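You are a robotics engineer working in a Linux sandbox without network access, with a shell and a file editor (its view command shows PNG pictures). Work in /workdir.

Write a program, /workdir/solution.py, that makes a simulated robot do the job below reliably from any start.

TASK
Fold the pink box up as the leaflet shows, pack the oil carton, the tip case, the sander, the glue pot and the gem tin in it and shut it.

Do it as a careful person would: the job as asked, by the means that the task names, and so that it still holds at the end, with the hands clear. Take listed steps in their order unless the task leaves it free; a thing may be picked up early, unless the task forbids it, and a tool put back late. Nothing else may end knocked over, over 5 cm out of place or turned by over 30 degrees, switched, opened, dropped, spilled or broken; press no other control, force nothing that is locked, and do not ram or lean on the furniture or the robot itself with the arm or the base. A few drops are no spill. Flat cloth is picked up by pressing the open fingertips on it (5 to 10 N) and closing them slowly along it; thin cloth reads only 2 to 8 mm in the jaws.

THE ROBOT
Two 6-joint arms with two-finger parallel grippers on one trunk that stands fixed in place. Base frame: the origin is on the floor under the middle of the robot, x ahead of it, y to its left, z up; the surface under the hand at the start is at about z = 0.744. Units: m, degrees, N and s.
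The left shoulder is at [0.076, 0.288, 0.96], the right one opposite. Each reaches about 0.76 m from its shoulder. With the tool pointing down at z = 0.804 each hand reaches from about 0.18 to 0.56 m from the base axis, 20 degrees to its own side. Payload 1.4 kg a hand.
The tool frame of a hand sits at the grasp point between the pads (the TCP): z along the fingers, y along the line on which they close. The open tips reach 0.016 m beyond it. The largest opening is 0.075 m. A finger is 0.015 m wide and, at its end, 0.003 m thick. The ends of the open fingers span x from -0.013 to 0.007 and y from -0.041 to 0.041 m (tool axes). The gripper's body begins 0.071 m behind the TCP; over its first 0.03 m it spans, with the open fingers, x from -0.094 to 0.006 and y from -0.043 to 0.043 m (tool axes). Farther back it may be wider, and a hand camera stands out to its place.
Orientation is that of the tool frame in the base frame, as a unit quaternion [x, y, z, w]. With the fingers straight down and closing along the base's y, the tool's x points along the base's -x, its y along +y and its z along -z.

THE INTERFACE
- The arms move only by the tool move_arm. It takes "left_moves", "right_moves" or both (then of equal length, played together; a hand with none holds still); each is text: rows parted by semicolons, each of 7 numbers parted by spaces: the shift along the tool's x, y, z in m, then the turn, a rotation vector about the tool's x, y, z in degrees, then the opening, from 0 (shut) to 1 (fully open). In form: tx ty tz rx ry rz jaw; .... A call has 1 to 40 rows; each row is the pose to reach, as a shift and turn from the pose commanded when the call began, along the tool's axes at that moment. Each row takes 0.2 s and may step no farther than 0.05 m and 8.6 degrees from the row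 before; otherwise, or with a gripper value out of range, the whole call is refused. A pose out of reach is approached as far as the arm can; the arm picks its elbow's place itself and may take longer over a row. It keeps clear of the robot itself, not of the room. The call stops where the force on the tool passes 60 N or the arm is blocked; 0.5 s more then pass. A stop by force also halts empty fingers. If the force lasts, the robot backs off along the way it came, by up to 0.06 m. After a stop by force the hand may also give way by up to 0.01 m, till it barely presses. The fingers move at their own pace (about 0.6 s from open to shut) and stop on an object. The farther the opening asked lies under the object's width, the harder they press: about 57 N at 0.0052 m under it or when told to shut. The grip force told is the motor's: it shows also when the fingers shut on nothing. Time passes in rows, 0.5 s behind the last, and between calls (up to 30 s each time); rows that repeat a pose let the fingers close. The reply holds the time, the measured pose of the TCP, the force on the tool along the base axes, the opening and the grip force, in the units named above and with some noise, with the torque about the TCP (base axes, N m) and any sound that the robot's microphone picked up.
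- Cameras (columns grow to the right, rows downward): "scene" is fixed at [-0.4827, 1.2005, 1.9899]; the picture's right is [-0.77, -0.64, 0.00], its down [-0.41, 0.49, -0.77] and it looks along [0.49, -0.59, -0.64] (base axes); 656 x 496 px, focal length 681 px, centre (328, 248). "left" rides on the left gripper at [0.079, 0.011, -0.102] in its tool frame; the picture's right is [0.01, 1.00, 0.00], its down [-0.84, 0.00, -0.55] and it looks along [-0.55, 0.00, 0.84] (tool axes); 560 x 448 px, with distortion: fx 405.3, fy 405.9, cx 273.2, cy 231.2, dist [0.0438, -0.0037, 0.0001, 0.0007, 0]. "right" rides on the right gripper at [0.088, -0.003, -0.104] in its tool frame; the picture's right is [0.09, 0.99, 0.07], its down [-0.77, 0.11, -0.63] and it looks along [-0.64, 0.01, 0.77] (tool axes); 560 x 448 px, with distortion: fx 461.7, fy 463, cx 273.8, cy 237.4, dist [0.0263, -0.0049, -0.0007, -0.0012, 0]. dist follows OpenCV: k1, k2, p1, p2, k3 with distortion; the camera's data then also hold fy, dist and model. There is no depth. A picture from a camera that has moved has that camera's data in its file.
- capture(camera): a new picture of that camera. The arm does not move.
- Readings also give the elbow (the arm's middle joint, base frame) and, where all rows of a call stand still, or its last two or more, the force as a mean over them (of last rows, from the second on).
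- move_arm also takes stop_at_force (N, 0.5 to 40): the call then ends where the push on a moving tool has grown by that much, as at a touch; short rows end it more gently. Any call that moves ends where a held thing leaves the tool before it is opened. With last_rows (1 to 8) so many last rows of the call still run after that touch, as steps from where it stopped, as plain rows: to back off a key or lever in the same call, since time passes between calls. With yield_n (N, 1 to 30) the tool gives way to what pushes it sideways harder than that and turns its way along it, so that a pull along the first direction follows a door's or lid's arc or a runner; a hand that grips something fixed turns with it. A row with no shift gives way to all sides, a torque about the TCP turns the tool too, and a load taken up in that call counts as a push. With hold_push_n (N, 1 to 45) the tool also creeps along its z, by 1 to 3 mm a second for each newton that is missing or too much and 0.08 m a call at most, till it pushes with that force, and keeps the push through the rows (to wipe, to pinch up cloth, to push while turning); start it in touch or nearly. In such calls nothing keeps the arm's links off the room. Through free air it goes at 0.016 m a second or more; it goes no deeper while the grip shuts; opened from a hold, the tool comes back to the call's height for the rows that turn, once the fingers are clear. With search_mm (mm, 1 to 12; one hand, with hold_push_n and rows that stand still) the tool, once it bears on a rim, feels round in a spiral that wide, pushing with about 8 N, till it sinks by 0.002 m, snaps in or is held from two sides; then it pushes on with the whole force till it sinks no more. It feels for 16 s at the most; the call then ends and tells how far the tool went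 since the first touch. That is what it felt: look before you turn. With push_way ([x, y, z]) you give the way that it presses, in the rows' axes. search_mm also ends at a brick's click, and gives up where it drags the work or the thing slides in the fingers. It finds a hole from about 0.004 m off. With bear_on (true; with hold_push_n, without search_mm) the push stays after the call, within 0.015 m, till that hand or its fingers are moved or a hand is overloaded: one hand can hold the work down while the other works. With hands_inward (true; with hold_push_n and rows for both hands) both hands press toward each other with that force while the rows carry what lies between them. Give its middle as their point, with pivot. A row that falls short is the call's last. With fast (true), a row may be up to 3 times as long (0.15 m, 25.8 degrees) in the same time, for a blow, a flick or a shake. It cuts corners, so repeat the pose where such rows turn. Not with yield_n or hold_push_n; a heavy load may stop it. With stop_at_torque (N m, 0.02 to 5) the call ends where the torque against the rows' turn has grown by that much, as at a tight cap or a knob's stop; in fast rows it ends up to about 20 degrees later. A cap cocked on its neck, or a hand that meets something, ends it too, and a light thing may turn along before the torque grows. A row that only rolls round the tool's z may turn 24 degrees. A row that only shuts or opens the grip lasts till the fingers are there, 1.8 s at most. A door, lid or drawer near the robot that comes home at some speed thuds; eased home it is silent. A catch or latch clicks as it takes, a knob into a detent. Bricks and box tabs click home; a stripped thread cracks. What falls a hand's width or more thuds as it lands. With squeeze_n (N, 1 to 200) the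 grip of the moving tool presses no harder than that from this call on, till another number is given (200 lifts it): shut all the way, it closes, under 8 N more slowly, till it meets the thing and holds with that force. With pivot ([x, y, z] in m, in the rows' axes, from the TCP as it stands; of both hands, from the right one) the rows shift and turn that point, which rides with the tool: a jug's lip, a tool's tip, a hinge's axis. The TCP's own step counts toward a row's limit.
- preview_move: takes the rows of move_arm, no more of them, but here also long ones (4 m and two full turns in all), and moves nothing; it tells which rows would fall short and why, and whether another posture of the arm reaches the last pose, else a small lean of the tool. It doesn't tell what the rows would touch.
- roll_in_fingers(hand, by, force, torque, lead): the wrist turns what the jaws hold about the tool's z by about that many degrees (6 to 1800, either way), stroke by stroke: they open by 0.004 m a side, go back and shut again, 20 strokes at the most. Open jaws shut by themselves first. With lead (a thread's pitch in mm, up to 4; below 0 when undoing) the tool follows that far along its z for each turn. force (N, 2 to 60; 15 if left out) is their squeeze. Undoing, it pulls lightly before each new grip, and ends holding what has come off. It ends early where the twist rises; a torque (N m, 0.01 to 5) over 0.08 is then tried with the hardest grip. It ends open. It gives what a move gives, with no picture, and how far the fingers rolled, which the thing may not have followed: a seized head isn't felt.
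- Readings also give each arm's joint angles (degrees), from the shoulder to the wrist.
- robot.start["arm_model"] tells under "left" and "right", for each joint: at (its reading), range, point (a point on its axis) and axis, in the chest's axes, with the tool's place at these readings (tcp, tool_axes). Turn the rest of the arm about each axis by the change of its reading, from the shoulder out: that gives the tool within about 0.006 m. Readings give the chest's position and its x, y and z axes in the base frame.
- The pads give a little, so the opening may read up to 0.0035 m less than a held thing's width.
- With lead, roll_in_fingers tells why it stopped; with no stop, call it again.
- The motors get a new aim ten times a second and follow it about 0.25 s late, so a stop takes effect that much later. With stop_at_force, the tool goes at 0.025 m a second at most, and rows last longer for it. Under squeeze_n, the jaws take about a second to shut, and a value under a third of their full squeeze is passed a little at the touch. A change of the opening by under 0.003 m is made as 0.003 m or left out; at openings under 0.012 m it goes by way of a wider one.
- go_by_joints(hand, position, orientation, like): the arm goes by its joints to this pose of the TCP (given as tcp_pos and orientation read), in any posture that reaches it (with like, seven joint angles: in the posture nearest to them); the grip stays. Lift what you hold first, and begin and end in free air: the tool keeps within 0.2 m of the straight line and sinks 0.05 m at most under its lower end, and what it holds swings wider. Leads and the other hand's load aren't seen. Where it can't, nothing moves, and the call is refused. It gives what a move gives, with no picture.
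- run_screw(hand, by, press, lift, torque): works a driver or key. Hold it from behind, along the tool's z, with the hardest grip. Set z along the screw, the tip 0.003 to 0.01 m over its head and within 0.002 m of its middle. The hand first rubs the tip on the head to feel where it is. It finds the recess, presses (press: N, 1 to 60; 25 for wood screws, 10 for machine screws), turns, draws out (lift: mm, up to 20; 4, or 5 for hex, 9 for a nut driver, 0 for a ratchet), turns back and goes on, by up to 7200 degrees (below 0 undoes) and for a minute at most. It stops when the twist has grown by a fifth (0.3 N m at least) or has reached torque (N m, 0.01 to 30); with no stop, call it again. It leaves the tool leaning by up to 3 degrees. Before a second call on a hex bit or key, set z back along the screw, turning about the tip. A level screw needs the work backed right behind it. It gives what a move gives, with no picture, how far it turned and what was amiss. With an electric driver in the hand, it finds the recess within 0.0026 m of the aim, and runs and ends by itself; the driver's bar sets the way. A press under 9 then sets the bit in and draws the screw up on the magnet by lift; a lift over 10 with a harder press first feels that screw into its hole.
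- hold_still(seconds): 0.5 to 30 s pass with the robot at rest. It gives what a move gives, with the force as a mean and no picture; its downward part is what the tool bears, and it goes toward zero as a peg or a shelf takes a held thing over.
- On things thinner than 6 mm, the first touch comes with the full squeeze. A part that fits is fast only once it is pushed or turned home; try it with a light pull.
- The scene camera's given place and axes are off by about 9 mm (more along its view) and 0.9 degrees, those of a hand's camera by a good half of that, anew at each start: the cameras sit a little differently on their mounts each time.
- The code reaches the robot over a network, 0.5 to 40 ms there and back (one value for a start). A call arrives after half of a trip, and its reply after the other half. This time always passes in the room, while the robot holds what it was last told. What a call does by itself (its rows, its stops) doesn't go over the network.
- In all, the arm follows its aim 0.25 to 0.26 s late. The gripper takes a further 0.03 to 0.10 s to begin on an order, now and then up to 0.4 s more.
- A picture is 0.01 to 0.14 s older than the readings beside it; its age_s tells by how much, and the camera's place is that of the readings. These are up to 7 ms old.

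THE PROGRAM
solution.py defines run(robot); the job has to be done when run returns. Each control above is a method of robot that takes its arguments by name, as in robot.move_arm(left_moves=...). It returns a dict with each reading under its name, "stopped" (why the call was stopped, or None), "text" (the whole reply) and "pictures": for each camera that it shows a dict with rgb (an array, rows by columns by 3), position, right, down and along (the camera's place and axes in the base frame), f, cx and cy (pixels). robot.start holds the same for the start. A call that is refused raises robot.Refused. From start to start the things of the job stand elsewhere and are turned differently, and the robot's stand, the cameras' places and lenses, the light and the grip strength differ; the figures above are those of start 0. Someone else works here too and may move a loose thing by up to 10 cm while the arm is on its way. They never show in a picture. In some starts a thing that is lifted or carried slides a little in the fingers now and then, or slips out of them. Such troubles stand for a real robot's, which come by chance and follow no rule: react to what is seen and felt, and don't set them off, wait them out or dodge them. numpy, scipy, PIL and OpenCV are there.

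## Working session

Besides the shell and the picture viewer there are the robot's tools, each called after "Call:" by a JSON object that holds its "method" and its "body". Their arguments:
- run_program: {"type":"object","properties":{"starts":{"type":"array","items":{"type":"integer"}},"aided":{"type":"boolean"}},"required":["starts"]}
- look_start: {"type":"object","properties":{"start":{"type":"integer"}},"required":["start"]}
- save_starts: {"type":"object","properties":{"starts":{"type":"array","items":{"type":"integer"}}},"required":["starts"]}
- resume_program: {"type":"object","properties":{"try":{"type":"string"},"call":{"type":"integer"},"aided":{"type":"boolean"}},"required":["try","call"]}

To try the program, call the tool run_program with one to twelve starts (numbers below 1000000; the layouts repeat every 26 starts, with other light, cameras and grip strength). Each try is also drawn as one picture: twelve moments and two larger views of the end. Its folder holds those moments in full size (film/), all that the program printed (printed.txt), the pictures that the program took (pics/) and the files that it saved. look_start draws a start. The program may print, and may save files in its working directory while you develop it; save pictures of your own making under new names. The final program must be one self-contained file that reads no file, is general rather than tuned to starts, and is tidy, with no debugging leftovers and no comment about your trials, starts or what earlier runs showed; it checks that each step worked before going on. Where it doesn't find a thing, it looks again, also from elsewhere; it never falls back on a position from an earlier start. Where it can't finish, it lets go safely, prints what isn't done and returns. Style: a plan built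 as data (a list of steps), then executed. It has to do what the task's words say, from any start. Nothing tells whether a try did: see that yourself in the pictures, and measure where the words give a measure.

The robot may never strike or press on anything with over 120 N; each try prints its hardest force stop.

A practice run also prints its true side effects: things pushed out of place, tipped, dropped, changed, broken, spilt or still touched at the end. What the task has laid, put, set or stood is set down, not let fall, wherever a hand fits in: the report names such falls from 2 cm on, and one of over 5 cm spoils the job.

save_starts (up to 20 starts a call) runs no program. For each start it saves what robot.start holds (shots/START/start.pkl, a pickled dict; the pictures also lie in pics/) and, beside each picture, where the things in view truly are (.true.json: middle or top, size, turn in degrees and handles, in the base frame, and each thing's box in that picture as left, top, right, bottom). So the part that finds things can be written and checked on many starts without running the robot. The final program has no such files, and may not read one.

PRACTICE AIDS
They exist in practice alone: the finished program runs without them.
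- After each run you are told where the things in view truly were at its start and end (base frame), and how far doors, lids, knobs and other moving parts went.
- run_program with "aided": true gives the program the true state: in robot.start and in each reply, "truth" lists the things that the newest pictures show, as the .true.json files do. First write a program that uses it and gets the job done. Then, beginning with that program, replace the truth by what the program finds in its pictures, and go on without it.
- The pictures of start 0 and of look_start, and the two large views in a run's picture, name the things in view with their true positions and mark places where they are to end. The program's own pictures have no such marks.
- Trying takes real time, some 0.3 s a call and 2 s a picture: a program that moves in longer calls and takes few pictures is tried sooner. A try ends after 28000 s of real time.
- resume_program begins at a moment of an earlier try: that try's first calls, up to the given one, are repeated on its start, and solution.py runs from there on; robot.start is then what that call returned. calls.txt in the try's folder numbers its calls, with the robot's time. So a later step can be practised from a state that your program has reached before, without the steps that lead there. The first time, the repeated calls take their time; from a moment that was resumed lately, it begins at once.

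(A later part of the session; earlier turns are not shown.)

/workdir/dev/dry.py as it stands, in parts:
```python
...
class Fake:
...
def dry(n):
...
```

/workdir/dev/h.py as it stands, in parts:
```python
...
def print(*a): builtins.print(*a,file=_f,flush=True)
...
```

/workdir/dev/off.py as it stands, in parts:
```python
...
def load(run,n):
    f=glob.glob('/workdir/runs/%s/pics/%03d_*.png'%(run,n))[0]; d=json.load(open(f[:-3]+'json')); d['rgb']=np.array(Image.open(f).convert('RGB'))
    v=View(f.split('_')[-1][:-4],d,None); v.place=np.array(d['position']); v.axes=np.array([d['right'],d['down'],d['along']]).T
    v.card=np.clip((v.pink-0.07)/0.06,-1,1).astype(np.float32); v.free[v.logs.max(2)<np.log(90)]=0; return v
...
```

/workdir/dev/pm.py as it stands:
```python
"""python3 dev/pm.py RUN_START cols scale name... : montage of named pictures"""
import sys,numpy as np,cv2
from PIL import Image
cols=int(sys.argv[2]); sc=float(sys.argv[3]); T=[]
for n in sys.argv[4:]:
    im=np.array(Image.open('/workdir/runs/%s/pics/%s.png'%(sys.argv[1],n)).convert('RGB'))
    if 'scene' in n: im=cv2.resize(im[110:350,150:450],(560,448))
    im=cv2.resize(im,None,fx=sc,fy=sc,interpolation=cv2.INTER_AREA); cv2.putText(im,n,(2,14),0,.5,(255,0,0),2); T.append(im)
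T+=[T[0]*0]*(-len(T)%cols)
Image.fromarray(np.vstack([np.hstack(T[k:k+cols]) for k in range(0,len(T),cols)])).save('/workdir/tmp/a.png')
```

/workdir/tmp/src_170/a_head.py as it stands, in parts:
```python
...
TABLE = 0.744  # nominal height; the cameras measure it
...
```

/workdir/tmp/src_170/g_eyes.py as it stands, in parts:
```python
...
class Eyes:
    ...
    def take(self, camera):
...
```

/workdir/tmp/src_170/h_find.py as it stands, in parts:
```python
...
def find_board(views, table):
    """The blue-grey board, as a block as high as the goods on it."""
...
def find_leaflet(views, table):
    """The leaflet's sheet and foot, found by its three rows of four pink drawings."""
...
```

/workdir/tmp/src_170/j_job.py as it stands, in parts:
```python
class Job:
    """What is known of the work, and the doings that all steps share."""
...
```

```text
truly, at the start (base frame, m): pink box middle [0.443, 0.248, 0.735], turned -100.0 degrees; oil carton middle [0.475, 0.006, 0.753], turned 3.0 degrees; pink box inside top [0.445, 0.248, 0.737], turned -100.0 degrees; tip case middle [0.451, -0.056, 0.75], turned 158.0 degrees; sander middle [0.409, -0.113, 0.752], turned -175.0 degrees; glue pot middle [0.366, -0.218, 0.751], turned -100.0 degrees; gem tin middle [0.434, -0.16, 0.752], turned 41.0 degrees; pink box right front ear middle [0.321, 0.147, 0.735], turned to -0.0 degrees (shut 90.0, open 0.0); pink box right side middle [0.422, 0.129, 0.735], turned to 0.0 degrees (shut 90.0, open 0.0); pink box front wall middle [0.344, 0.266, 0.735], turned to -0.0 degrees (shut 90.0, open 0.0); pink box wall top middle [0.317, 0.27, 0.735], turned to -0.0 degrees (shut 90.0, open 0.0); kit goods board middle [0.435, -0.109, 0.738], turned -17.0 degrees; pink box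 inner wall middle [0.29, 0.275, 0.735], turned to -0.0 degrees (shut 90.0, open 0.0); pink box right back ear middle [0.521, 0.112, 0.735], turned to 0.0 degrees (shut 90.0, open 0.0); pink box back wall middle [0.542, 0.231, 0.735], turned to -0.0 degrees (shut 90.0, open 0.0); pink box left front ear middle [0.363, 0.384, 0.735], turned to -0.0 degrees (shut 90.0, open 0.0)
truly, at the end (base frame, m): pink box middle [0.435, 0.162, 0.735], turned -11.0 degrees; pink box inside top [0.435, 0.164, 0.737], turned -11.0 degrees; pink box wall top middle [0.421, 0.09, 0.783], turned to 87.6 degrees (shut 90.0, open 0.0); pink box front wall middle [0.42, 0.087, 0.759], turned to 89.4 degrees (shut 90.0, open 0.0); pink box inner wall middle [0.421, 0.094, 0.76], turned to 91.5 degrees (shut 90.0, open 0.0); pink box lid flap middle [0.422, 0.098, 0.757], turned to 85.4 degrees (shut 90.0, open 0.0); pink box lid middle [0.436, 0.169, 0.78], turned to 94.4 degrees (shut 90.0, open 0.0); pink box left lid wing middle [0.346, 0.184, 0.762], turned to 92.8 degrees (shut 90.0, open 0.0); pink box left side middle [0.34, 0.181, 0.759], turned to 91.1 degrees (shut 90.0, open 0.0); pink box left back ear middle [0.381, 0.247, 0.759], turned to 89.5 degrees (shut 90.0, open 0.0); pink box back wall middle [0.449, 0.238, 0.759], turned to 88.2 degrees (shut 90.0, open 0.0); pink box right lid wing middle [0.524, 0.149, 0.762], turned to 94.5 degrees (shut 90.0, open 0.0); pink box right side middle [0.529, 0.144, 0.759], turned to 89.6 degrees (shut 90.0, open 0.0); kit goods board middle [0.435, -0.109, 0.738], turned -17.0 degrees
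truly, parts that move: pink box right front ear turns from 90 (shut) to 0 (open) degrees: -0 at the start, -16.4 to 172 on the way, 89.6 at the end; pink box right side turns from 90 (shut) to 0 (open) degrees: 0 at the start, 0 to 142 on the way, 89.6 at the end; pink box front wall turns from 90 (shut) to 0 (open) degrees: -0 at the start, -0.8 to 91.3 on the way, 89.4 at the end; pink box wall top turns from 90 (shut) to 0 (open) degrees: -0 at the start, -0 to 92.2 on the way, 87.6 at the end; pink box inner wall turns from 90 (shut) to 0 (open) degrees: -0 at the start, -0 to 116.7 on the way, 91.5 at the end; pink box right back ear turns from 90 (shut) to 0 (open) degrees: 0 at the start, -16.4 to 172 on the way, 89.5 at the end; pink box back wall turns from 90 (shut) to 0 (open) degrees: -0 at the start, -1.3 to 91 on the way, 88.2 at the end; pink box left front ear turns from 90 (shut) to 0 (open) degrees: -0 at the start, -25 to 172 on the way, 89.6 at the end

start 225: the program ran to its end; ended at 1947 s after 1212 calls; force stops 0; side effects: none; picture: runs/172_start225/film.png
truly, at the start (base frame, m): pink box middle [0.422, 0.049, 0.739], turned -132.0 degrees; oil carton middle [0.434, -0.371, 0.756], turned 170.0 degrees; pink box inside top [0.423, 0.048, 0.741], turned -132.0 degrees; tip case middle [0.403, -0.318, 0.755], turned 20.0 degrees; sander middle [0.375, -0.247, 0.757], turned 11.0 degrees; glue pot middle [0.316, -0.201, 0.755], turned -33.0 degrees; gem tin middle [0.351, -0.139, 0.756], turned -28.0 degrees; pink box right front ear middle [0.265, 0.027, 0.739], turned to -0.0 degrees (shut 90.0, open 0.0); pink box right side middle [0.342, -0.042, 0.739], turned to 0.0 degrees (shut 90.0, open 0.0);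 kit goods board middle [0.361, -0.268, 0.742], turned -152.0 degrees; pink box front wall middle [0.346, 0.116, 0.739], turned to -0.0 degrees (shut 90.0, open 0.0); pink box wall top middle [0.326, 0.134, 0.739], turned to -0.0 degrees (shut 90.0, open 0.0); pink box inner wall middle [0.306, 0.152, 0.739], turned to 0.0 degrees (shut 90.0, open 0.0); pink box right back ear middle [0.417, -0.108, 0.739], turned to 0.0 degrees (shut 90.0, open 0.0); pink box back wall middle [0.497, -0.018, 0.739], turned to -0.0 degrees (shut 90.0, open 0.0); pink box right lid wing middle [0.498, -0.166, 0.739], turned to 0.0 degrees (shut 90.0, open 0.0)
truly, at the end (base frame, m): pink box middle [0.369, 0.093, 0.739], turned -20.0 degrees; pink box wall top middle [0.344, 0.024, 0.787], turned to 86.4 degrees (shut 90.0, open 0.0); pink box lid flap middle [0.346, 0.032, 0.768], turned to 87.1 degrees (shut 90.0, open 0.0); pink box lid middle [0.371, 0.1, 0.787], turned to 92.5 degrees (shut 90.0, open 0.0); pink box inner wall middle [0.345, 0.028, 0.764], turned to 92.7 degrees (shut 90.0, open 0.0); pink box front wall middle [0.342, 0.021, 0.763], turned to 89.4 degrees (shut 90.0, open 0.0); pink box left back ear middle [0.328, 0.186, 0.763], turned to 89.4 degrees (shut 90.0, open 0.0); pink box back wall middle [0.395, 0.166, 0.763], turned to 87.4 degrees (shut 90.0, open 0.0); pink box right lid wing middle [0.455, 0.066, 0.769], turned to 93.6 degrees (shut 90.0, open 0.0); pink box left lid wing middle [0.285, 0.128, 0.769], turned to 93.6 degrees (shut 90.0, open 0.0); pink box right side middle [0.459, 0.06, 0.763], turned to 90.2 degrees (shut 90.0, open 0.0); pink box left side middle [0.278, 0.126, 0.763], turned to 89.3 degrees (shut 90.0, open 0.0); kit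 goods board middle [0.362, -0.267, 0.742], turned -152.0 degrees; leaflet middle [0.638, 0.427, 0.87], turned -89.0 degrees
truly, parts that move: pink box right front ear turns from 90 (shut) to 0 (open) degrees: -0 at the start, -27.9 to 172 on the way, 89.6 at the end; pink box right side turns from 90 (shut) to 0 (open) degrees: 0 at the start, 0 to 146.7 on the way, 90.2 at the end; pink box front wall turns from 90 (shut) to 0 (open) degrees: -0 at the start, -1.7 to 90.8 on the way, 89.4 at the end; pink box wall top turns from 90 (shut) to 0 (open) degrees: -0 at the start, -0 to 98 on the way, 86.4 at the end; pink box inner wall turns from 90 (shut) to 0 (open) degrees: 0 at the start, 0 to 119.4 on the way, 92.7 at the end; pink box right back ear turns from 90 (shut) to 0 (open) degrees: 0 at the start, -27.9 to 172 on the way, 89.4 at the end; pink box back wall turns from 90 (shut) to 0 (open) degrees: -0 at the start, -0.7 to 90.6 on the way, 87.4 at the end; pink box right lid wing turns from 90 (shut) to 0 (open) degrees: 0 at the start, 0 to 172 on the way, 93.6 at the end

start 246: the program ran to its end; ended at 1327 s after 889 calls; force stops 0; side effects: none; picture: runs/172_start246/film.png
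truly, at the start (base frame, m): pink box middle [0.446, 0.083, 0.738], turned -95.0 degrees; oil carton middle [0.59, -0.176, 0.754], turned -69.0 degrees; pink box inside top [0.447, 0.083, 0.739], turned -95.0 degrees; tip case middle [0.539, -0.201, 0.753], turned -83.0 degrees; sander middle [0.47, -0.169, 0.754], turned -65.0 degrees; glue pot middle [0.375, -0.158, 0.754], turned 157.0 degrees; gem tin middle [0.417, -0.234, 0.755], turned -136.0 degrees; pink box inner wall middle [0.291, 0.096, 0.738], turned to -0.0 degrees (shut 90.0, open 0.0); pink box wall top middle [0.318, 0.094, 0.738], turned to -0.0 degrees (shut 90.0, open 0.0); pink box front wall middle [0.345, 0.091, 0.738], turned to -0.0 degrees (shut 90.0, open 0.0); pink box right front ear middle [0.334, -0.029, 0.738], turned to -0.0 degrees (shut 90.0, open 0.0); pink box left front ear middle [0.353, 0.212, 0.738], turned to -0.0 degrees (shut 90.0, open 0.0); kit goods board middle [0.487, -0.193, 0.741], turned -88.0 degrees; pink box right side middle [0.436, -0.037, 0.738], turned to 0.0 degrees (shut 90.0, open 0.0); pink box left side middle [0.455, 0.204, 0.738], turned to 0.0 degrees (shut 90.0, open 0.0); pink box back wall middle [0.546, 0.075, 0.738], turned to -0.0 degrees (shut 90.0, open 0.0)
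truly, at the end (base frame, m): pink box middle [0.405, 0.093, 0.738], turned -19.0 degrees; pink box wall top middle [0.381, 0.023, 0.786], turned to 84.5 degrees (shut 90.0, open 0.0); pink box lid middle [0.408, 0.1, 0.786], turned to 92.2 degrees (shut 90.0, open 0.0); pink box lid flap middle [0.384, 0.031, 0.767], turned to 87.3 degrees (shut 90.0, open 0.0); pink box inner wall middle [0.383, 0.027, 0.763], turned to 94.6 degrees (shut 90.0, open 0.0); pink box left back ear middle [0.364, 0.185, 0.762], turned to 89.4 degrees (shut 90.0, open 0.0); pink box left front ear middle [0.318, 0.046, 0.762], turned to 89.6 degrees (shut 90.0, open 0.0); pink box front wall middle [0.38, 0.02, 0.762], turned to 89.4 degrees (shut 90.0, open 0.0); pink box left lid wing middle [0.321, 0.126, 0.768], turned to 93.9 degrees (shut 90.0, open 0.0); pink box left side middle [0.314, 0.124, 0.762], turned to 90.2 degrees (shut 90.0, open 0.0); pink box back wall middle [0.431, 0.166, 0.762], turned to 87.3 degrees (shut 90.0, open 0.0); pink box right lid wing middle [0.493, 0.067, 0.768], turned to 93.8 degrees (shut 90.0, open 0.0); pink box right side middle [0.497, 0.061, 0.762], turned to 90.0 degrees (shut 90.0, open 0.0); kit goods board middle [0.487, -0.193, 0.741], turned -88.0 degrees
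truly, parts that move: pink box inner wall turns from 90 (shut) to 0 (open) degrees: -0 at the start, -0 to 111.9 on the way, 94.6 at the end; pink box wall top turns from 90 (shut) to 0 (open) degrees: -0 at the start, -0 to 96.8 on the way, 84.5 at the end; pink box front wall turns from 90 (shut) to 0 (open) degrees: -0 at the start, -0.5 to 91.4 on the way, 89.4 at the end; pink box right front ear turns from 90 (shut) to 0 (open) degrees: -0 at the start, -16.8 to 172 on the way, 89.6 at the end; pink box left front ear turns from 90 (shut) to 0 (open) degrees: -0 at the start, -21.8 to 172 on the way, 89.6 at the end; pink box right side turns from 90 (shut) to 0 (open) degrees: 0 at the start, 0 to 142 on the way, 90 at the end; pink box left side turns from 90 (shut) to 0 (open) degrees: 0 at the start, 0 to 143.9 on the way, 90.2 at the end; pink box back wall turns from 90 (shut) to 0 (open) degrees: -0 at the start, -1.6 to 90.6 on the way, 87.3 at the end

start 226: the program ran to its end; ended at 1676 s after 980 calls; force stops 0; side effects: none; picture: runs/172_start226/film.png
truly, at the start (base frame, m): pink box middle [0.424, 0.253, 0.744], turned -100.0 degrees; oil carton middle [0.626, -0.046, 0.761], turned 86.0 degrees; pink box inside top [0.426, 0.253, 0.746], turned -100.0 degrees; tip case middle [0.578, -0.075, 0.76], turned -89.0 degrees; sander middle [0.507, -0.103, 0.761], turned -74.0 degrees; glue pot middle [0.402, -0.1, 0.761], turned -8.0 degrees; gem tin middle [0.463, -0.101, 0.761], turned -28.0 degrees; pink box right front ear middle [0.303, 0.152, 0.744], turned to -0.0 degrees (shut 90.0, open 0.0); pink box front wall middle [0.325, 0.271, 0.744], turned to -0.0 degrees (shut 90.0, open 0.0); pink box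 right side middle [0.404, 0.135, 0.744], turned to 0.0 degrees (shut 90.0, open 0.0); pink box wall top middle [0.298, 0.275, 0.744], turned to -0.0 degrees (shut 90.0, open 0.0); pink box inner wall middle [0.271, 0.28, 0.744], turned to -0.0 degrees (shut 90.0, open 0.0); pink box right back ear middle [0.502, 0.118, 0.744], turned to 0.0 degrees (shut 90.0, open 0.0); pink box back wall middle [0.523, 0.236, 0.744], turned to -0.0 degrees (shut 90.0, open 0.0); pink box left front ear middle [0.344, 0.39, 0.744], turned to -0.0 degrees (shut 90.0, open 0.0); pink box left side middle [0.445, 0.372, 0.744], turned to 0.0 degrees (shut 90.0, open 0.0)
truly, at the end (base frame, m): pink box middle [0.384, 0.084, 0.744], turned -20.0 degrees; pink box inside top [0.385, 0.086, 0.746], turned -20.0 degrees; pink box wall top middle [0.359, 0.015, 0.792], turned to 89.4 degrees (shut 90.0, open 0.0); pink box lid middle [0.387, 0.091, 0.789], turned to 94.9 degrees (shut 90.0, open 0.0); pink box left back ear middle [0.344, 0.177, 0.768], turned to 89.4 degrees (shut 90.0, open 0.0); pink box inner wall middle [0.36, 0.019, 0.769], turned to 89.7 degrees (shut 90.0, open 0.0); pink box front wall middle [0.358, 0.012, 0.768], turned to 89.4 degrees (shut 90.0, open 0.0); pink box lid flap middle [0.362, 0.023, 0.766], turned to 84.8 degrees (shut 90.0, open 0.0); pink box back wall middle [0.411, 0.157, 0.768], turned to 87.6 degrees (shut 90.0, open 0.0); pink box left lid wing middle [0.301, 0.12, 0.771], turned to 93.8 degrees (shut 90.0, open 0.0); pink box left side middle [0.294, 0.117, 0.768], turned to 89.7 degrees (shut 90.0, open 0.0); pink box right lid wing middle [0.47, 0.058, 0.771], turned to 97.2 degrees (shut 90.0, open 0.0); pink box right side middle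 [0.475, 0.051, 0.768], turned to 90.3 degrees (shut 90.0, open 0.0); kit goods board middle [0.518, -0.09, 0.748], turned -81.0 degrees
truly, parts that move: pink box right front ear turns from 90 (shut) to 0 (open) degrees: -0 at the start, -18 to 172 on the way, 89.6 at the end; pink box front wall turns from 90 (shut) to 0 (open) degrees: -0 at the start, -2 to 91.3 on the way, 89.4 at the end; pink box right side turns from 90 (shut) to 0 (open) degrees: 0 at the start, 0 to 142.5 on the way, 90.3 at the end; pink box wall top turns from 90 (shut) to 0 (open) degrees: -0 at the start, -0 to 98.8 on the way, 89.4 at the end; pink box inner wall turns from 90 (shut) to 0 (open) degrees: -0 at the start, -0 to 120.6 on the way, 89.7 at the end; pink box right back ear turns from 90 (shut) to 0 (open) degrees: 0 at the start, -17.9 to 172 on the way, 89.4 at the end; pink box back wall turns from 90 (shut) to 0 (open) degrees: -0 at the start, -1 to 90.9 on the way, 87.6 at the end; pink box left front ear turns from 90 (shut) to 0 (open) degrees: -0 at the start, -22.3 to 172 on the way, 89.6 at the end

start 227: the program ran to its end; ended at 1844 s after 1370 calls; force stops 0; side effects: none; picture: runs/172_start227/film.png
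truly, at the start (base frame, m): pink box middle [0.429, 0.233, 0.75], turned -97.0 degrees; oil carton middle [0.347, -0.2, 0.767], turned -154.0 degrees; pink box inside top [0.43, 0.233, 0.752], turned -97.0 degrees; tip case middle [0.357, -0.143, 0.765], turned -156.0 degrees; sander middle [0.335, -0.08, 0.767], turned -149.0 degrees; glue pot middle [0.322, 0.02, 0.765], turned -42.0 degrees; gem tin middle [0.31, -0.029, 0.766], turned -172.0 degrees; kit goods board middle [0.336, -0.085, 0.753], turned -172.0 degrees; pink box right front ear middle [0.312, 0.126, 0.75], turned to -0.0 degrees (shut 90.0, open 0.0); pink box inner wall middle [0.275, 0.253, 0.75], turned to 0.0 degrees (shut 90.0, open 0.0); pink box wall top middle [0.302, 0.249, 0.75], turned to -0.0 degrees (shut 90.0, open 0.0); pink box front wall middle [0.329, 0.246, 0.75], turned to -0.0 degrees (shut 90.0, open 0.0); pink box right side middle [0.413, 0.113, 0.75], turned to 0.0 degrees (shut 90.0, open 0.0); pink box right back ear middle [0.513, 0.101, 0.75], turned to 0.0 degrees (shut 90.0, open 0.0); pink box left front ear middle [0.342, 0.365, 0.75], turned to -0.0 degrees (shut 90.0, open 0.0); pink box back wall middle [0.529, 0.22, 0.75], turned to -0.0 degrees (shut 90.0, open 0.0)
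truly, at the end (base frame, m): pink box middle [0.333, 0.203, 0.75], turned -10.0 degrees; pink box wall top middle [0.321, 0.13, 0.799], turned to 85.7 degrees (shut 90.0, open 0.0); pink box lid middle [0.335, 0.21, 0.798], turned to 92.5 degrees (shut 90.0, open 0.0); pink box lid flap middle [0.322, 0.138, 0.779], turned to 87.2 degrees (shut 90.0, open 0.0); pink box inner wall middle [0.322, 0.134, 0.775], turned to 93.4 degrees (shut 90.0, open 0.0); pink box front wall middle [0.321, 0.127, 0.775], turned to 89.4 degrees (shut 90.0, open 0.0); pink box left front ear middle [0.255, 0.142, 0.775], turned to 89.6 degrees (shut 90.0, open 0.0); pink box left lid wing middle [0.244, 0.222, 0.78], turned to 93.1 degrees (shut 90.0, open 0.0); pink box left back ear middle [0.277, 0.287, 0.775], turned to 89.4 degrees (shut 90.0, open 0.0); pink box right lid wing middle [0.423, 0.192, 0.78], turned to 96.4 degrees (shut 90.0, open 0.0); pink box left side middle [0.238, 0.219, 0.775], turned to 89.6 degrees (shut 90.0, open 0.0); pink box back wall middle [0.346, 0.279, 0.775], turned to 87.5 degrees (shut 90.0, open 0.0); pink box right side middle [0.429, 0.187, 0.775], turned to 89.2 degrees (shut 90.0, open 0.0); kit goods board middle [0.339, -0.089, 0.753], turned -172.0 degrees
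truly, parts that move: pink box right front ear turns from 90 (shut) to 0 (open) degrees: -0 at the start, -18.2 to 172 on the way, 89.6 at the end; pink box inner wall turns from 90 (shut) to 0 (open) degrees: 0 at the start, 0 to 119.5 on the way, 93.4 at the end; pink box wall top turns from 90 (shut) to 0 (open) degrees: -0 at the start, -0 to 97.3 on the way, 85.7 at the end; pink box front wall turns from 90 (shut) to 0 (open) degrees: -0 at the start, -0.7 to 91.3 on the way, 89.4 at the end; pink box right side turns from 90 (shut) to 0 (open) degrees: 0 at the start, 0 to 142.6 on the way, 89.2 at the end; pink box right back ear turns from 90 (shut) to 0 (open) degrees: 0 at the start, -18.1 to 172 on the way, 89.4 at the end; pink box left front ear turns from 90 (shut) to 0 (open) degrees: -0 at the start, -17.4 to 172 on the way, 89.6 at the end; pink box back wall turns from 90 (shut) to 0 (open) degrees: -0 at the start, -1 to 90.6 on the way, 87.5 at the end

start 228: the program ran to its end; ended at 1315 s after 888 calls; force stops 0; side effects: none; picture: runs/172_start228/film.png
truly, at the start (base frame, m): pink box middle [0.435, 0.09, 0.737], turned -7.0 degrees; oil carton middle [0.505, -0.335, 0.754], turned 31.0 degrees; pink box inside top [0.435, 0.092, 0.739], turned -7.0 degrees; tip case middle [0.46, -0.302, 0.753], turned -134.0 degrees; sander middle [0.438, -0.253, 0.755], turned -125.0 degrees; glue pot middle [0.372, -0.139, 0.754], turned 21.0 degrees; gem tin middle [0.363, -0.2, 0.754], turned 162.0 degrees; pink box left side middle [0.315, 0.105, 0.737], turned to 0.0 degrees (shut 90.0, open 0.0); pink box left front ear middle [0.303, 0.003, 0.737], turned to -0.0 degrees (shut 90.0, open 0.0); pink box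 left back ear middle [0.327, 0.204, 0.737], turned to 0.0 degrees (shut 90.0, open 0.0); pink box front wall middle [0.423, -0.01, 0.737], turned to -0.0 degrees (shut 90.0, open 0.0); pink box wall top middle [0.42, -0.037, 0.737], turned to -0.0 degrees (shut 90.0, open 0.0); pink box inner wall middle [0.417, -0.064, 0.737], turned to -0.0 degrees (shut 90.0, open 0.0); pink box back wall middle [0.447, 0.19, 0.737], turned to -0.0 degrees (shut 90.0, open 0.0); pink box left lid wing middle [0.349, 0.301, 0.737], turned to 0.0 degrees (shut 90.0, open 0.0); pink box right side middle [0.555, 0.076, 0.737], turned to 0.0 degrees (shut 90.0, open 0.0)
truly, at the end (base frame, m): pink box middle [0.364, 0.099, 0.737], turned -21.0 degrees; pink box wall top middle [0.339, 0.03, 0.785], turned to 88.5 degrees (shut 90.0, open 0.0); pink box lid flap middle [0.341, 0.038, 0.77], turned to 88.4 degrees (shut 90.0, open 0.0); pink box lid middle [0.367, 0.105, 0.788], turned to 90.9 degrees (shut 90.0, open 0.0); pink box inner wall middle [0.34, 0.033, 0.762], turned to 90.6 degrees (shut 90.0, open 0.0); pink box front wall middle [0.337, 0.027, 0.761], turned to 89.4 degrees (shut 90.0, open 0.0); pink box left back ear middle [0.325, 0.192, 0.761], turned to 89.4 degrees (shut 90.0, open 0.0); pink box left lid wing middle [0.281, 0.134, 0.769], turned to 94.0 degrees (shut 90.0, open 0.0); pink box left side middle [0.274, 0.133, 0.761], turned to 90.1 degrees (shut 90.0, open 0.0); pink box back wall middle [0.392, 0.171, 0.761], turned to 87.2 degrees (shut 90.0, open 0.0); pink box right lid wing middle [0.451, 0.07, 0.769], turned to 93.9 degrees (shut 90.0, open 0.0); pink box right side middle [0.455, 0.065, 0.761], turned to 90.1 degrees (shut 90.0, open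 0.0); kit goods board middle [0.429, -0.257, 0.741], turned -146.0 degrees
truly, parts that move: pink box left side turns from 90 (shut) to 0 (open) degrees: 0 at the start, 0 to 144.9 on the way, 90.1 at the end; pink box left front ear turns from 90 (shut) to 0 (open) degrees: -0 at the start, -24.3 to 172 on the way, 89.6 at the end; pink box left back ear turns from 90 (shut) to 0 (open) degrees: 0 at the start, -24.3 to 172 on the way, 89.4 at the end; pink box front wall turns from 90 (shut) to 0 (open) degrees: -0 at the start, -0 to 91.3 on the way, 89.4 at the end; pink box wall top turns from 90 (shut) to 0 (open) degrees: -0 at the start, -0 to 93.9 on the way, 88.5 at the end; pink box inner wall turns from 90 (shut) to 0 (open) degrees: -0 at the start, -0 to 120.7 on the way, 90.6 at the end; pink box back wall turns from 90 (shut) to 0 (open) degrees: -0 at the start, -0.9 to 90.6 on the way, 87.2 at the end; pink box left lid wing turns from 90 (shut) to 0 (open) degrees: 0 at the start, 0 to 172 on the way, 94 at the end

start 229: the program ran to its end; ended at 1418 s after 992 calls; force stops 0; side effects: none; picture: runs/172_start229/film.png
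truly, at the start (base frame, m): pink box middle [0.35, 0.134, 0.748], turned -102.0 degrees; oil carton middle [0.406, -0.096, 0.764], turned -7.0 degrees; pink box inside top [0.352, 0.133, 0.749], turned -102.0 degrees; tip case middle [0.407, -0.158, 0.764], turned -146.0 degrees; sander middle [0.387, -0.217, 0.765], turned -27.0 degrees; glue pot middle [0.408, -0.293, 0.764], turned 178.0 degrees; gem tin middle [0.348, -0.339, 0.764], turned 11.0 degrees; pink box right front ear middle [0.225, 0.037, 0.748], turned to -0.0 degrees (shut 90.0, open 0.0); pink box right side middle [0.326, 0.016, 0.748], turned to 0.0 degrees (shut 90.0, open 0.0); pink box front wall middle [0.251, 0.154, 0.748], turned to -0.0 degrees (shut 90.0, open 0.0); pink box right back ear middle [0.424, -0.005, 0.748], turned to 0.0 degrees (shut 90.0, open 0.0); pink box wall top middle [0.225, 0.16, 0.748], turned to -0.0 degrees (shut 90.0, open 0.0); kit goods board middle [0.399, -0.213, 0.751], turned -8.0 degrees; pink box inner wall middle [0.198, 0.165, 0.748], turned to -0.0 degrees (shut 90.0, open 0.0); pink box back wall middle [0.449, 0.113, 0.748], turned to -0.0 degrees (shut 90.0, open 0.0); pink box right lid wing middle [0.523, -0.015, 0.748], turned to 0.0 degrees (shut 90.0, open 0.0)
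truly, at the end (base frame, m): pink box middle [0.364, 0.095, 0.748], turned -23.0 degrees; pink box wall top middle [0.334, 0.027, 0.796], turned to 88.1 degrees (shut 90.0, open 0.0); pink box lid middle [0.366, 0.101, 0.799], turned to 90.4 degrees (shut 90.0, open 0.0); pink box lid flap middle [0.338, 0.035, 0.782], turned to 88.7 degrees (shut 90.0, open 0.0); pink box inner wall middle [0.336, 0.031, 0.773], turned to 91.0 degrees (shut 90.0, open 0.0); pink box front wall middle [0.333, 0.024, 0.772], turned to 89.4 degrees (shut 90.0, open 0.0); pink box left back ear middle [0.33, 0.189, 0.771], turned to 89.5 degrees (shut 90.0, open 0.0); pink box back wall middle [0.395, 0.166, 0.772], turned to 87.2 degrees (shut 90.0, open 0.0); pink box left lid wing middle [0.28, 0.135, 0.781], turned to 89.2 degrees (shut 90.0, open 0.0); pink box right lid wing middle [0.45, 0.061, 0.781], turned to 88.2 degrees (shut 90.0, open 0.0); pink box left side middle [0.275, 0.133, 0.772], turned to 91.2 degrees (shut 90.0, open 0.0); pink box right side middle [0.452, 0.056, 0.772], turned to 90.3 degrees (shut 90.0, open 0.0); kit goods board middle [0.404, -0.21, 0.751], turned -7.0 degrees; leaflet middle [0.589, 0.534, 0.879], turned -82.0 degrees
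truly, parts that move: pink box right front ear turns from 90 (shut) to 0 (open) degrees: -0 at the start, -16.5 to 172 on the way, 89.6 at the end; pink box right side turns from 90 (shut) to 0 (open) degrees: 0 at the start, 0 to 142 on the way, 90.3 at the end; pink box front wall turns from 90 (shut) to 0 (open) degrees: -0 at the start, -0.7 to 91.1 on the way, 89.4 at the end; pink box right back ear turns from 90 (shut) to 0 (open) degrees: 0 at the start, -16.4 to 172 on the way, 89.4 at the end; pink box wall top turns from 90 (shut) to 0 (open) degrees: -0 at the start, -0 to 98.7 on the way, 88.1 at the end; pink box inner wall turns from 90 (shut) to 0 (open) degrees: -0 at the start, -0 to 112.6 on the way, 91 at the end; pink box back wall turns from 90 (shut) to 0 (open) degrees: -0 at the start, -1.3 to 90.6 on the way, 87.2 at the end; pink box right lid wing turns from 90 (shut) to 0 (open) degrees: 0 at the start, 0 to 172 on the way, 88.2 at the end

start 232: the program did not end by itself; ended at 33 s after 49 calls; force stops 0; side effects: none; picture: runs/172_start232/film.png
truly, at the start (base frame, m): pink box middle [0.48, 0.114, 0.736], turned -12.0 degrees; oil carton middle [0.548, -0.192, 0.754], turned -83.0 degrees; pink box inside top [0.48, 0.116, 0.738], turned -12.0 degrees; tip case middle [0.491, -0.188, 0.753], turned -94.0 degrees; sander middle [0.412, -0.202, 0.753], turned 72.0 degrees; glue pot middle [0.654, -0.244, 0.753], turned -99.0 degrees; gem tin middle [0.6, -0.213, 0.752], turned 163.0 degrees; pink box left front ear middle [0.34, 0.04, 0.736], turned to -0.0 degrees (shut 90.0, open 0.0); pink box left side middle [0.362, 0.14, 0.736], turned to 0.0 degrees (shut 90.0, open 0.0); pink box front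 wall middle [0.458, 0.015, 0.736], turned to -0.0 degrees (shut 90.0, open 0.0); pink box wall top middle [0.452, -0.011, 0.736], turned to -0.0 degrees (shut 90.0, open 0.0); pink box inner wall middle [0.447, -0.038, 0.736], turned to -0.0 degrees (shut 90.0, open 0.0); pink box left back ear middle [0.384, 0.238, 0.736], turned to 0.0 degrees (shut 90.0, open 0.0); pink box back wall middle [0.502, 0.212, 0.736], turned to -0.0 degrees (shut 90.0, open 0.0); pink box right front ear middle [0.576, -0.012, 0.736], turned to -0.0 degrees (shut 90.0, open 0.0); kit goods board middle [0.535, -0.205, 0.74], turned 81.0 degrees
truly, at the end (base frame, m): pink box middle [0.48, 0.114, 0.736], turned -12.0 degrees; oil carton middle [0.548, -0.192, 0.754], turned -83.0 degrees; pink box inside top [0.48, 0.116, 0.738], turned -12.0 degrees; tip case middle [0.491, -0.188, 0.753], turned -94.0 degrees; sander middle [0.412, -0.202, 0.753], turned 72.0 degrees; pink box left back ear middle [0.384, 0.238, 0.736], turned to 0.0 degrees (shut 90.0, open 0.0); pink box left lid wing middle [0.415, 0.332, 0.736], turned to 0.0 degrees (shut 90.0, open 0.0); pink box front wall middle [0.458, 0.015, 0.736], turned to -0.0 degrees (shut 90.0, open 0.0); pink box back wall middle [0.502, 0.212, 0.736], turned to -0.0 degrees (shut 90.0, open 0.0); pink box wall top middle [0.452, -0.011, 0.736], turned to -0.0 degrees (shut 90.0, open 0.0); pink box left front ear middle [0.34, 0.04, 0.736], turned to -0.0 degrees (shut 90.0, open 0.0); pink box left side middle [0.362, 0.14, 0.736], turned to 0.0 degrees (shut 90.0, open 0.0); pink box lid middle [0.522, 0.306, 0.736], turned to 0.0 degrees (shut 90.0, open 0.0); pink box inner wall middle [0.447, -0.038, 0.736], turned to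 -0.0 degrees (shut 90.0, open 0.0); pink box right front ear middle [0.576, -0.012, 0.736], turned to -0.0 degrees (shut 90.0, open 0.0); pink box right side middle [0.598, 0.088, 0.736], turned to 0.0 degrees (shut 90.0, open 0.0)
truly, parts that move: pink box left front ear turns from 90 (shut) to 0 (open) degrees: -0 at the start, -0 to -0 on the way, -0 at the end; pink box left side turns from 90 (shut) to 0 (open) degrees: 0 at the start, 0 to 0 on the way, 0 at the end; pink box front wall turns from 90 (shut) to 0 (open) degrees: -0 at the start, -0 to -0 on the way, -0 at the end; pink box wall top turns from 90 (shut) to 0 (open) degrees: -0 at the start, -0 to -0 on the way, -0 at the end; pink box inner wall turns from 90 (shut) to 0 (open) degrees: -0 at the start, -0 to -0 on the way, -0 at the end; pink box left back ear turns from 90 (shut) to 0 (open) degrees: 0 at the start, 0 to 0 on the way, 0 at the end; pink box back wall turns from 90 (shut) to 0 (open) degrees: -0 at the start, -0 to -0 on the way, -0 at the end; pink box right front ear turns from 90 (shut) to 0 (open) degrees: -0 at the start, -0 to -0 on the way, -0 at the end

start 233: the program ran to its end; ended at 1287 s after 880 calls; force stops 0; side effects: none; picture: runs/172_start233/film.png
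truly, at the start (base frame, m): pink box middle [0.384, 0.107, 0.751], turned -110.0 degrees; oil carton middle [0.499, -0.302, 0.768], turned -154.0 degrees; pink box inside top [0.386, 0.107, 0.753], turned -110.0 degrees; tip case middle [0.487, -0.241, 0.766], turned -162.0 degrees; sander middle [0.462, -0.17, 0.767], turned -160.0 degrees; glue pot middle [0.554, -0.331, 0.768], turned 168.0 degrees; gem tin middle [0.534, -0.384, 0.767], turned 85.0 degrees; pink box right front ear middle [0.247, 0.028, 0.751], turned to -0.0 degrees (shut 90.0, open 0.0); pink box front wall middle [0.289, 0.141, 0.751], turned to -0.0 degrees (shut 90.0, open 0.0); pink box wall top middle [0.263, 0.15, 0.751], turned to -0.0 degrees (shut 90.0, open 0.0); pink box right side middle [0.344, -0.006, 0.751], turned to 0.0 degrees (shut 90.0, open 0.0); pink box inner wall middle [0.238, 0.159, 0.751], turned to -0.0 degrees (shut 90.0, open 0.0); pink box right back ear middle [0.438, -0.04, 0.751], turned to 0.0 degrees (shut 90.0, open 0.0); pink box left front ear middle [0.328, 0.255, 0.751], turned to -0.0 degrees (shut 90.0, open 0.0); pink box back wall middle [0.479, 0.073, 0.751], turned to -0.0 degrees (shut 90.0, open 0.0); pink box left side middle [0.425, 0.221, 0.751], turned to 0.0 degrees (shut 90.0, open 0.0)
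truly, at the end (base frame, m): pink box middle [0.371, 0.101, 0.751], turned -20.0 degrees; pink box wall top middle [0.345, 0.032, 0.799], turned to 86.4 degrees (shut 90.0, open 0.0); pink box lid flap middle [0.348, 0.04, 0.783], turned to 88.0 degrees (shut 90.0, open 0.0); pink box lid middle [0.373, 0.108, 0.801], turned to 91.4 degrees (shut 90.0, open 0.0); pink box inner wall middle [0.346, 0.036, 0.776], turned to 92.7 degrees (shut 90.0, open 0.0); pink box front wall middle [0.344, 0.029, 0.775], turned to 89.4 degrees (shut 90.0, open 0.0); pink box left back ear middle [0.331, 0.194, 0.775], turned to 89.4 degrees (shut 90.0, open 0.0); pink box left lid wing middle [0.287, 0.137, 0.782], turned to 92.9 degrees (shut 90.0, open 0.0); pink box left side middle [0.28, 0.135, 0.775], turned to 89.8 degrees (shut 90.0, open 0.0); pink box right lid wing middle [0.458, 0.073, 0.782], turned to 92.2 degrees (shut 90.0, open 0.0); pink box back wall middle [0.398, 0.174, 0.775], turned to 87.3 degrees (shut 90.0, open 0.0); pink box right side middle [0.461, 0.067, 0.775], turned to 90.2 degrees (shut 90.0, open 0.0); kit goods board middle [0.498, -0.281, 0.754], turned 24.0 degrees
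truly, parts that move: pink box right front ear turns from 90 (shut) to 0 (open) degrees: -0 at the start, -7.7 to 172 on the way, 89.6 at the end; pink box front wall turns from 90 (shut) to 0 (open) degrees: -0 at the start, -1.1 to 91.3 on the way, 89.4 at the end; pink box wall top turns from 90 (shut) to 0 (open) degrees: -0 at the start, -0 to 97.6 on the way, 86.4 at the end; pink box right side turns from 90 (shut) to 0 (open) degrees: 0 at the start, 0 to 143.4 on the way, 90.2 at the end; pink box inner wall turns from 90 (shut) to 0 (open) degrees: -0 at the start, -0 to 117.3 on the way, 92.7 at the end; pink box right back ear turns from 90 (shut) to 0 (open) degrees: 0 at the start, -20.3 to 172 on the way, 89.4 at the end; pink box left front ear turns from 90 (shut) to 0 (open) degrees: -0 at the start, -24.2 to 172 on the way, 89.6 at the end; pink box back wall turns from 90 (shut) to 0 (open) degrees: -0 at the start, -0.2 to 90.6 on the way, 87.3 at the end
```

```bash
cd /workdir
ls runs/172_start232; cat runs/172_start232/printed.txt | tail -20; tail -3 runs/172_start232/calls.txt; cat runs/172_start232/log.txt; cat > dev/P.sh <<'E'
sed -n "/$2/,/$3/p" /workdir/runs/$1/log.txt | grep -v "^  sight v[0-9]*$" | sed -e :a -e '/\\$/N; s/ *\\\n */ /; ta' | sed -E 's/ [A-Z]+=[-0-9]+\/\?//g' | head -${4:-80} | cut -c1-${5:-170}
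E
bash dev/P.sh 172_start222 '== oil' 'GAVE' 75
```

```text
calls.txt
film
film.png
log.txt
pics
printed.txt
solution.py
47 33.3 s capture
48 33.3 s capture
49 33.4 s capture
== blank #0 t0 cpu1
  survey v16 0.82 (471,114,77)  
  survey v22 0.85 (471,112,77)  
  look v25 0.87 (471,113,77)  
== oil carton #673 t935 cpu150
  sight v187 gem (285,-227) glu (323,-259) tip (438,-230) san (381,-250)
  sight v190 gem (285,-228) glu (323,-259) tip (437,-230) san (380,-251)
  sight v193 oil (518,-223)
 > stow #691
  .stand right -,0.2 rej0 1s
  glance v196 0.80 (363,101,-19) 
  sight v197 oil (516,-218) tip (435,-226)
    settle 0,0,0 e -1,1,1 gap 29.9 price 0.0 glance v200 0.79 (361,101,-20)  
    gap 29.9 settle 0,0,0 e -2,-2,-4 sight v203 oil (355,139) IN -19,34
== tip case #720 t978 cpu154
 > stow #720
  .stand right -,1.2,-,1.2,-,1.6 rej0 4s
  glance v206 0.89 (361,99,-21) 
  sight v207 tip (436,-227)
    settle 0,0,0 e -2,-0,1 gap 37.4 price 0.0 glance v210 0.89 (361,100,-21) 
    gap 37.4 settle 0,0,0 e -2,-2,-4 sight v213 tip (371,46) IN 29,-47
== sander #753 t1019 cpu161
 > stow #753
  .stand right -,1.3,-,1.3,-,1.4,-,1.3,-,1.4 rej1 5s
  glance v216 0.89 (361,101,-20) 
  sight v217 gem (283,-222) glu (321,-255) san (378,-248)
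    settle 0,0,0 e -1,-1,1 gap 28.6 price 0.0 !! 778 heard: thud stopped in row 17 (right hand): the held thing left the tool; the commanded pose is now the measured one
  glance v220 0.81 (360,101,-20)  
    gap 0.0 sander: the sander has slipped out
  glance v223 0.84 (360,101,-20)  
  look v226 0.86 (361,100,-20) 
  sight v229 gem (285,-225)
  sight v232 gem (285,-225) glu (323,-255)
  sight v238 glu (323,-255) gem (285,-223)
 > stow #840
  .stand right -,0.2 rej0 1s
  glance v250 0.88 (362,102,-19) 
  sight v251 gem (285,-226) glu (324,-258)
    settle 2,1,1 e -1,1,-1 gap 35.7 price 0.0 glance v254 0.83 (360,102,-20) 
    gap 35.7 settle 0,0,0 e -1,-1,-4 sight v257 glu (319,47) IN -20,-65
  sight v260 gem (285,-225)
  sight v263 gem (284,-225)
  sight v269 gem (284,-223)
 > stow #912
  .stand right 3.2,0.2 rej1 3s
  glance v281 0.85 (361,102,-19)  
  sight v282 gem (286,-228)
    settle 0,0,0 e -1,-1,-0 gap 0.0 sander: the fingers missed the gem tin
  glance v285 0.79 (361,101,-19) 
  look v288 0.85 (360,102,-20) 
  sight v291 gem (360,-237)
  sight v297 gem (363,-236)
  sight v300 gem (361,-235)
 > stow #984
  .stand right -,0.3 rej0 1s
  glance v312 0.91 (362,101,-19) 
  sight v313 gem (366,-238)
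    settle 0,0,0 e -1,0,-0 gap 36.0 price 0.0 glance v316 0.88 (361,101,-20)  
    gap 36.0 settle 0,0,0 e 0,1,0 sight v319 gem (332,80) IN -20,-30
GAVE UP sander
```

```bash
cd /workdir && bash dev/P.sh 172_start221 '== tip' 'GAVE' 200 130 | grep -v "^  glance v[0-9]* 0.[6-9]\|^  look v[0-9]* 0.[6-9]\|> stow" | head -70; free -m; cat /sys/fs/cgroup/memory.max /sys/fs/cgroup/memory.events 2>/dev/null | tr '\n' ' '; python3 - <<'E'
import pickle,numpy as np
np.set_printoptions(precision=2,suppress=True,linewidth=200)
L=pickle.load(open('runs/172_start222/log.pkl','rb'))
for sent,kw,t in L['previews']:
    if len(kw)==1:
        h=list(kw)[0][:-6]; r=np.array([x.split() for x in kw[h+'_moves'].split(';')],float); p=sent[h][0]+r[:,:3]@sent[h][1].T
        print(len(r),*p[::max(1,len(r)//6)])
E
```

```text
== tip case #825 t1131 cpu184
  .stand right -,1.0 rej0 1s
  sight v219 glu (423,-132) tip (528,-163)
    settle 0,0,0 e -1,1,0 gap 32.4 !! 838 stopped in row 6 (right hand): the held thing left the tool; the commanded pose is now t
  !! 839 stopped in row 1 (right hand): the held thing left the tool; the commanded pose is now the measured one
    price 0.0 glance v222 0.85 (408,143,-18) 
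    gap 0.0 tip case: the tip case has slipped out
  sight v231 gem (422,-82) glu (424,-133) san (496,-109)
  sight v234 gem (421,-78) glu (425,-130) san (497,-106)
  sight v237 san (497,-111)
  sight v240 glu (422,-133) san (494,-108)
  sight v243 gem (422,-78) glu (424,-131)
  sight v246 san (497,-109)
  .stand right 1.0,0.1 rej0 3s
  sight v253 gem (422,-81) san (498,-110)
tip case: the glue pot is not to be seen from close by
  sight v262 gem (423,-81) glu (426,-133) san (497,-109)
  sight v265 gem (420,-78) glu (423,-130) san (495,-107)
  sight v268 san (495,-112)
  sight v271 glu (422,-132) san (493,-108)
  sight v274 gem (422,-79) glu (424,-131) san (496,-107)
  sight v277 san (497,-108)
  .stand right 0.7,0.3 rej1 3s
  sight v284 gem (426,-79)
    settle 0,0,0 e -0,-1,0 gap 34.9 price 0.0 glance v287 0.82 (408,145,-18) 
    gap 34.9 settle 0,0,0 e -2,-2,-3 sight v290 gem (363,85) IN -23,-71
  sight v293 glu (423,-133) san (494,-108)
  sight v296 glu (422,-129)
  sight v299 glu (426,-133) san (497,-110)
  sight v302 glu (421,-132) san (493,-107)
  sight v305 glu (425,-130) san (496,-107)
  sight v308 san (497,-107)
  .stand right 1.0,0.2 rej0 2s
  sight v315 glu (425,-133) san (499,-109)
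    settle 0,0,0 e -0,-1,0 gap 32.4 price 0.0 glance v318 0.85 (408,145,-18)  
    gap 32.4 settle 0,0,0 e -2,-3,-3 sight v321 glu (377,123) IN -22,-31
  sight v324 san (494,-109)
  sight v330 san (496,-111)
  sight v333 san (494,-109)
  sight v336 san (496,-108)
  sight v339 san (497,-107)
  .stand right -,1.8,-,1.8,-,1.7,-,1.4,-,2.0,-,-,-,-,-,2.4,-,1.6,-,- rej1 5s
  sight v346 san (498,-108)
    settle 0,0,0 e -0,-1,1 gap 26.4 price 0.0 glance v349 0.80 (407,144,-18) 
    gap 26.4 settle 0,1,0 e 1,-1,-1 sight v352 san (445,169) IN 28,35
GAVE UP tip case
               total        used        free      shared  buff/cache   available
Mem:            3984         384        3599          13         249        3600
Swap:              0           0           0
16 [ 0.53 -0.25  0.84] [ 0.54 -0.2   0.85] [ 0.55 -0.11  0.9 ] [0.54 0.01 0.98] [0.47 0.11 1.03] [0.41 0.17 0.99] [0.37 0.15 0.88] [0.36 0.14 0.84]
22 [ 0.46 -0.22  0.86] [ 0.47 -0.17  0.9 ] [ 0.44 -0.08  0.96] [ 0.39 -0.01  0.99] [0.35 0.04 0.97] [0.35 0.05 0.91] [0.37 0.05 0.86] [0.38 0.05 0.84]
19 [ 0.37 -0.27  0.85] [ 0.41 -0.22  0.88] [ 0.46 -0.1   0.95] [0.43 0.04 0.99] [0.39 0.13 0.95] [0.4  0.13 0.86] [0.41 0.12 0.84]
18 [ 0.33 -0.25  0.86] [ 0.33 -0.2   0.88] [ 0.33 -0.12  0.91] [ 0.32 -0.03  0.92] [0.32 0.03 0.89] [0.33 0.05 0.84]
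16 [ 0.35 -0.23  0.85] [ 0.32 -0.2   0.84] [ 0.29 -0.16  0.83] [ 0.27 -0.1   0.84] [ 0.28 -0.02  0.85] [0.3  0.03 0.85] [0.33 0.07 0.84] [0.34 0.08 0.84]
```

```bash
cd /workdir && ls runs/172_start221/pics | grep left.png | sed 's/_left.png//' | sort -n | awk '$1>820 && $1<930' | tr '\n' ' '; python3 dev/pm.py 172_start221 4 .55 $(ls runs/172_start221/pics | grep png | grep -v scene | sed 's/.png//' | sort -n | awk -F_ '$1>868 && $1<915' | head -8); cat > tmp/m1.py <<'E'
import sys; exec(open('/workdir/dev/dry.py').read()); import resource
mb=lambda: resource.getrusage(0).ru_maxrss//1000
j=Job(Fake(24)); print(mb()); v=[j.eyes.take('scene') for _ in range(22)]; [x.votes for x in v]; print(mb()); t=time.time(); print(find_leaflet(v[:3],TABLE) is None,mb(),time.time()-t); find_board(v,TABLE); print(mb(),time.time()-t)
E
python3 tmp/m1.py; sed -n 1,40p src/f_view.py
```

```text
823 836 847 853 870 880 886 892 898 904 910 916 922 928 101
301
False 675 1.9709365367889404
675 3.0800187587738037


def lineage(name):
    return [name, *lineage(PANELS[name].parent)] if name else []


class View:
    """A picture freed of distortion, with its camera's pose and the arm's readings at that moment."""

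    def __init__(self, camera, picture, q):
        self.camera, self.q = camera, q
        self.focal = np.array([picture["f"], picture.get("fy", picture["f"])])
        self.centre = np.array([picture["cx"], picture["cy"]])
        matrix = np.vstack([np.c_[np.diag(self.focal), self.centre], Z])
        self.rgb = cv2.undistort(np.asarray(picture["rgb"], np.uint8), matrix, np.array(picture.get("dist", [0.0] * 5)))
        self.logs = np.log(cv2.GaussianBlur(self.rgb.astype(np.float32), (0, 0), 0.8) + 12)
        red, green, blue = self.logs.transpose(2, 0, 1)
        self.pink = np.minimum((red + blue) / 2 - green, 0.7 * (red - green) + 0.02)
        self.free = np.zeros(self.pink.shape, np.uint8)  # 1 where no part of the robot is in the way
        self.free[9:-9, 9:-9] = 1
        self.place = self.axes = self.card = None

    def depths(self, points):
        return (points - self.place) @ self.axes[:, 2]

    def pixels(self, points):
        local = (points - self.place) @ self.axes
        return local[..., :2] / np.maximum(local[..., 2:], 0.01) * self.focal + self.centre

    def on_level(self, pixels, height):
        """Where the rays of these pixels come to a height."""
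        rays = ((pixels - self.centre) / self.focal) @ self.axes[:, :2].T + self.axes[:, 2]
        return self.place + rays * (height - self.place[2]) / np.minimum(rays[..., 2:], -0.01)

    @staticmethod
    def sample(image, pixels, order=0):
        return map_coordinates(image, [pixels[..., 1], pixels[..., 0]], order=order)

    def hide(self, balls):
        """Leave out what an arm covers."""
```

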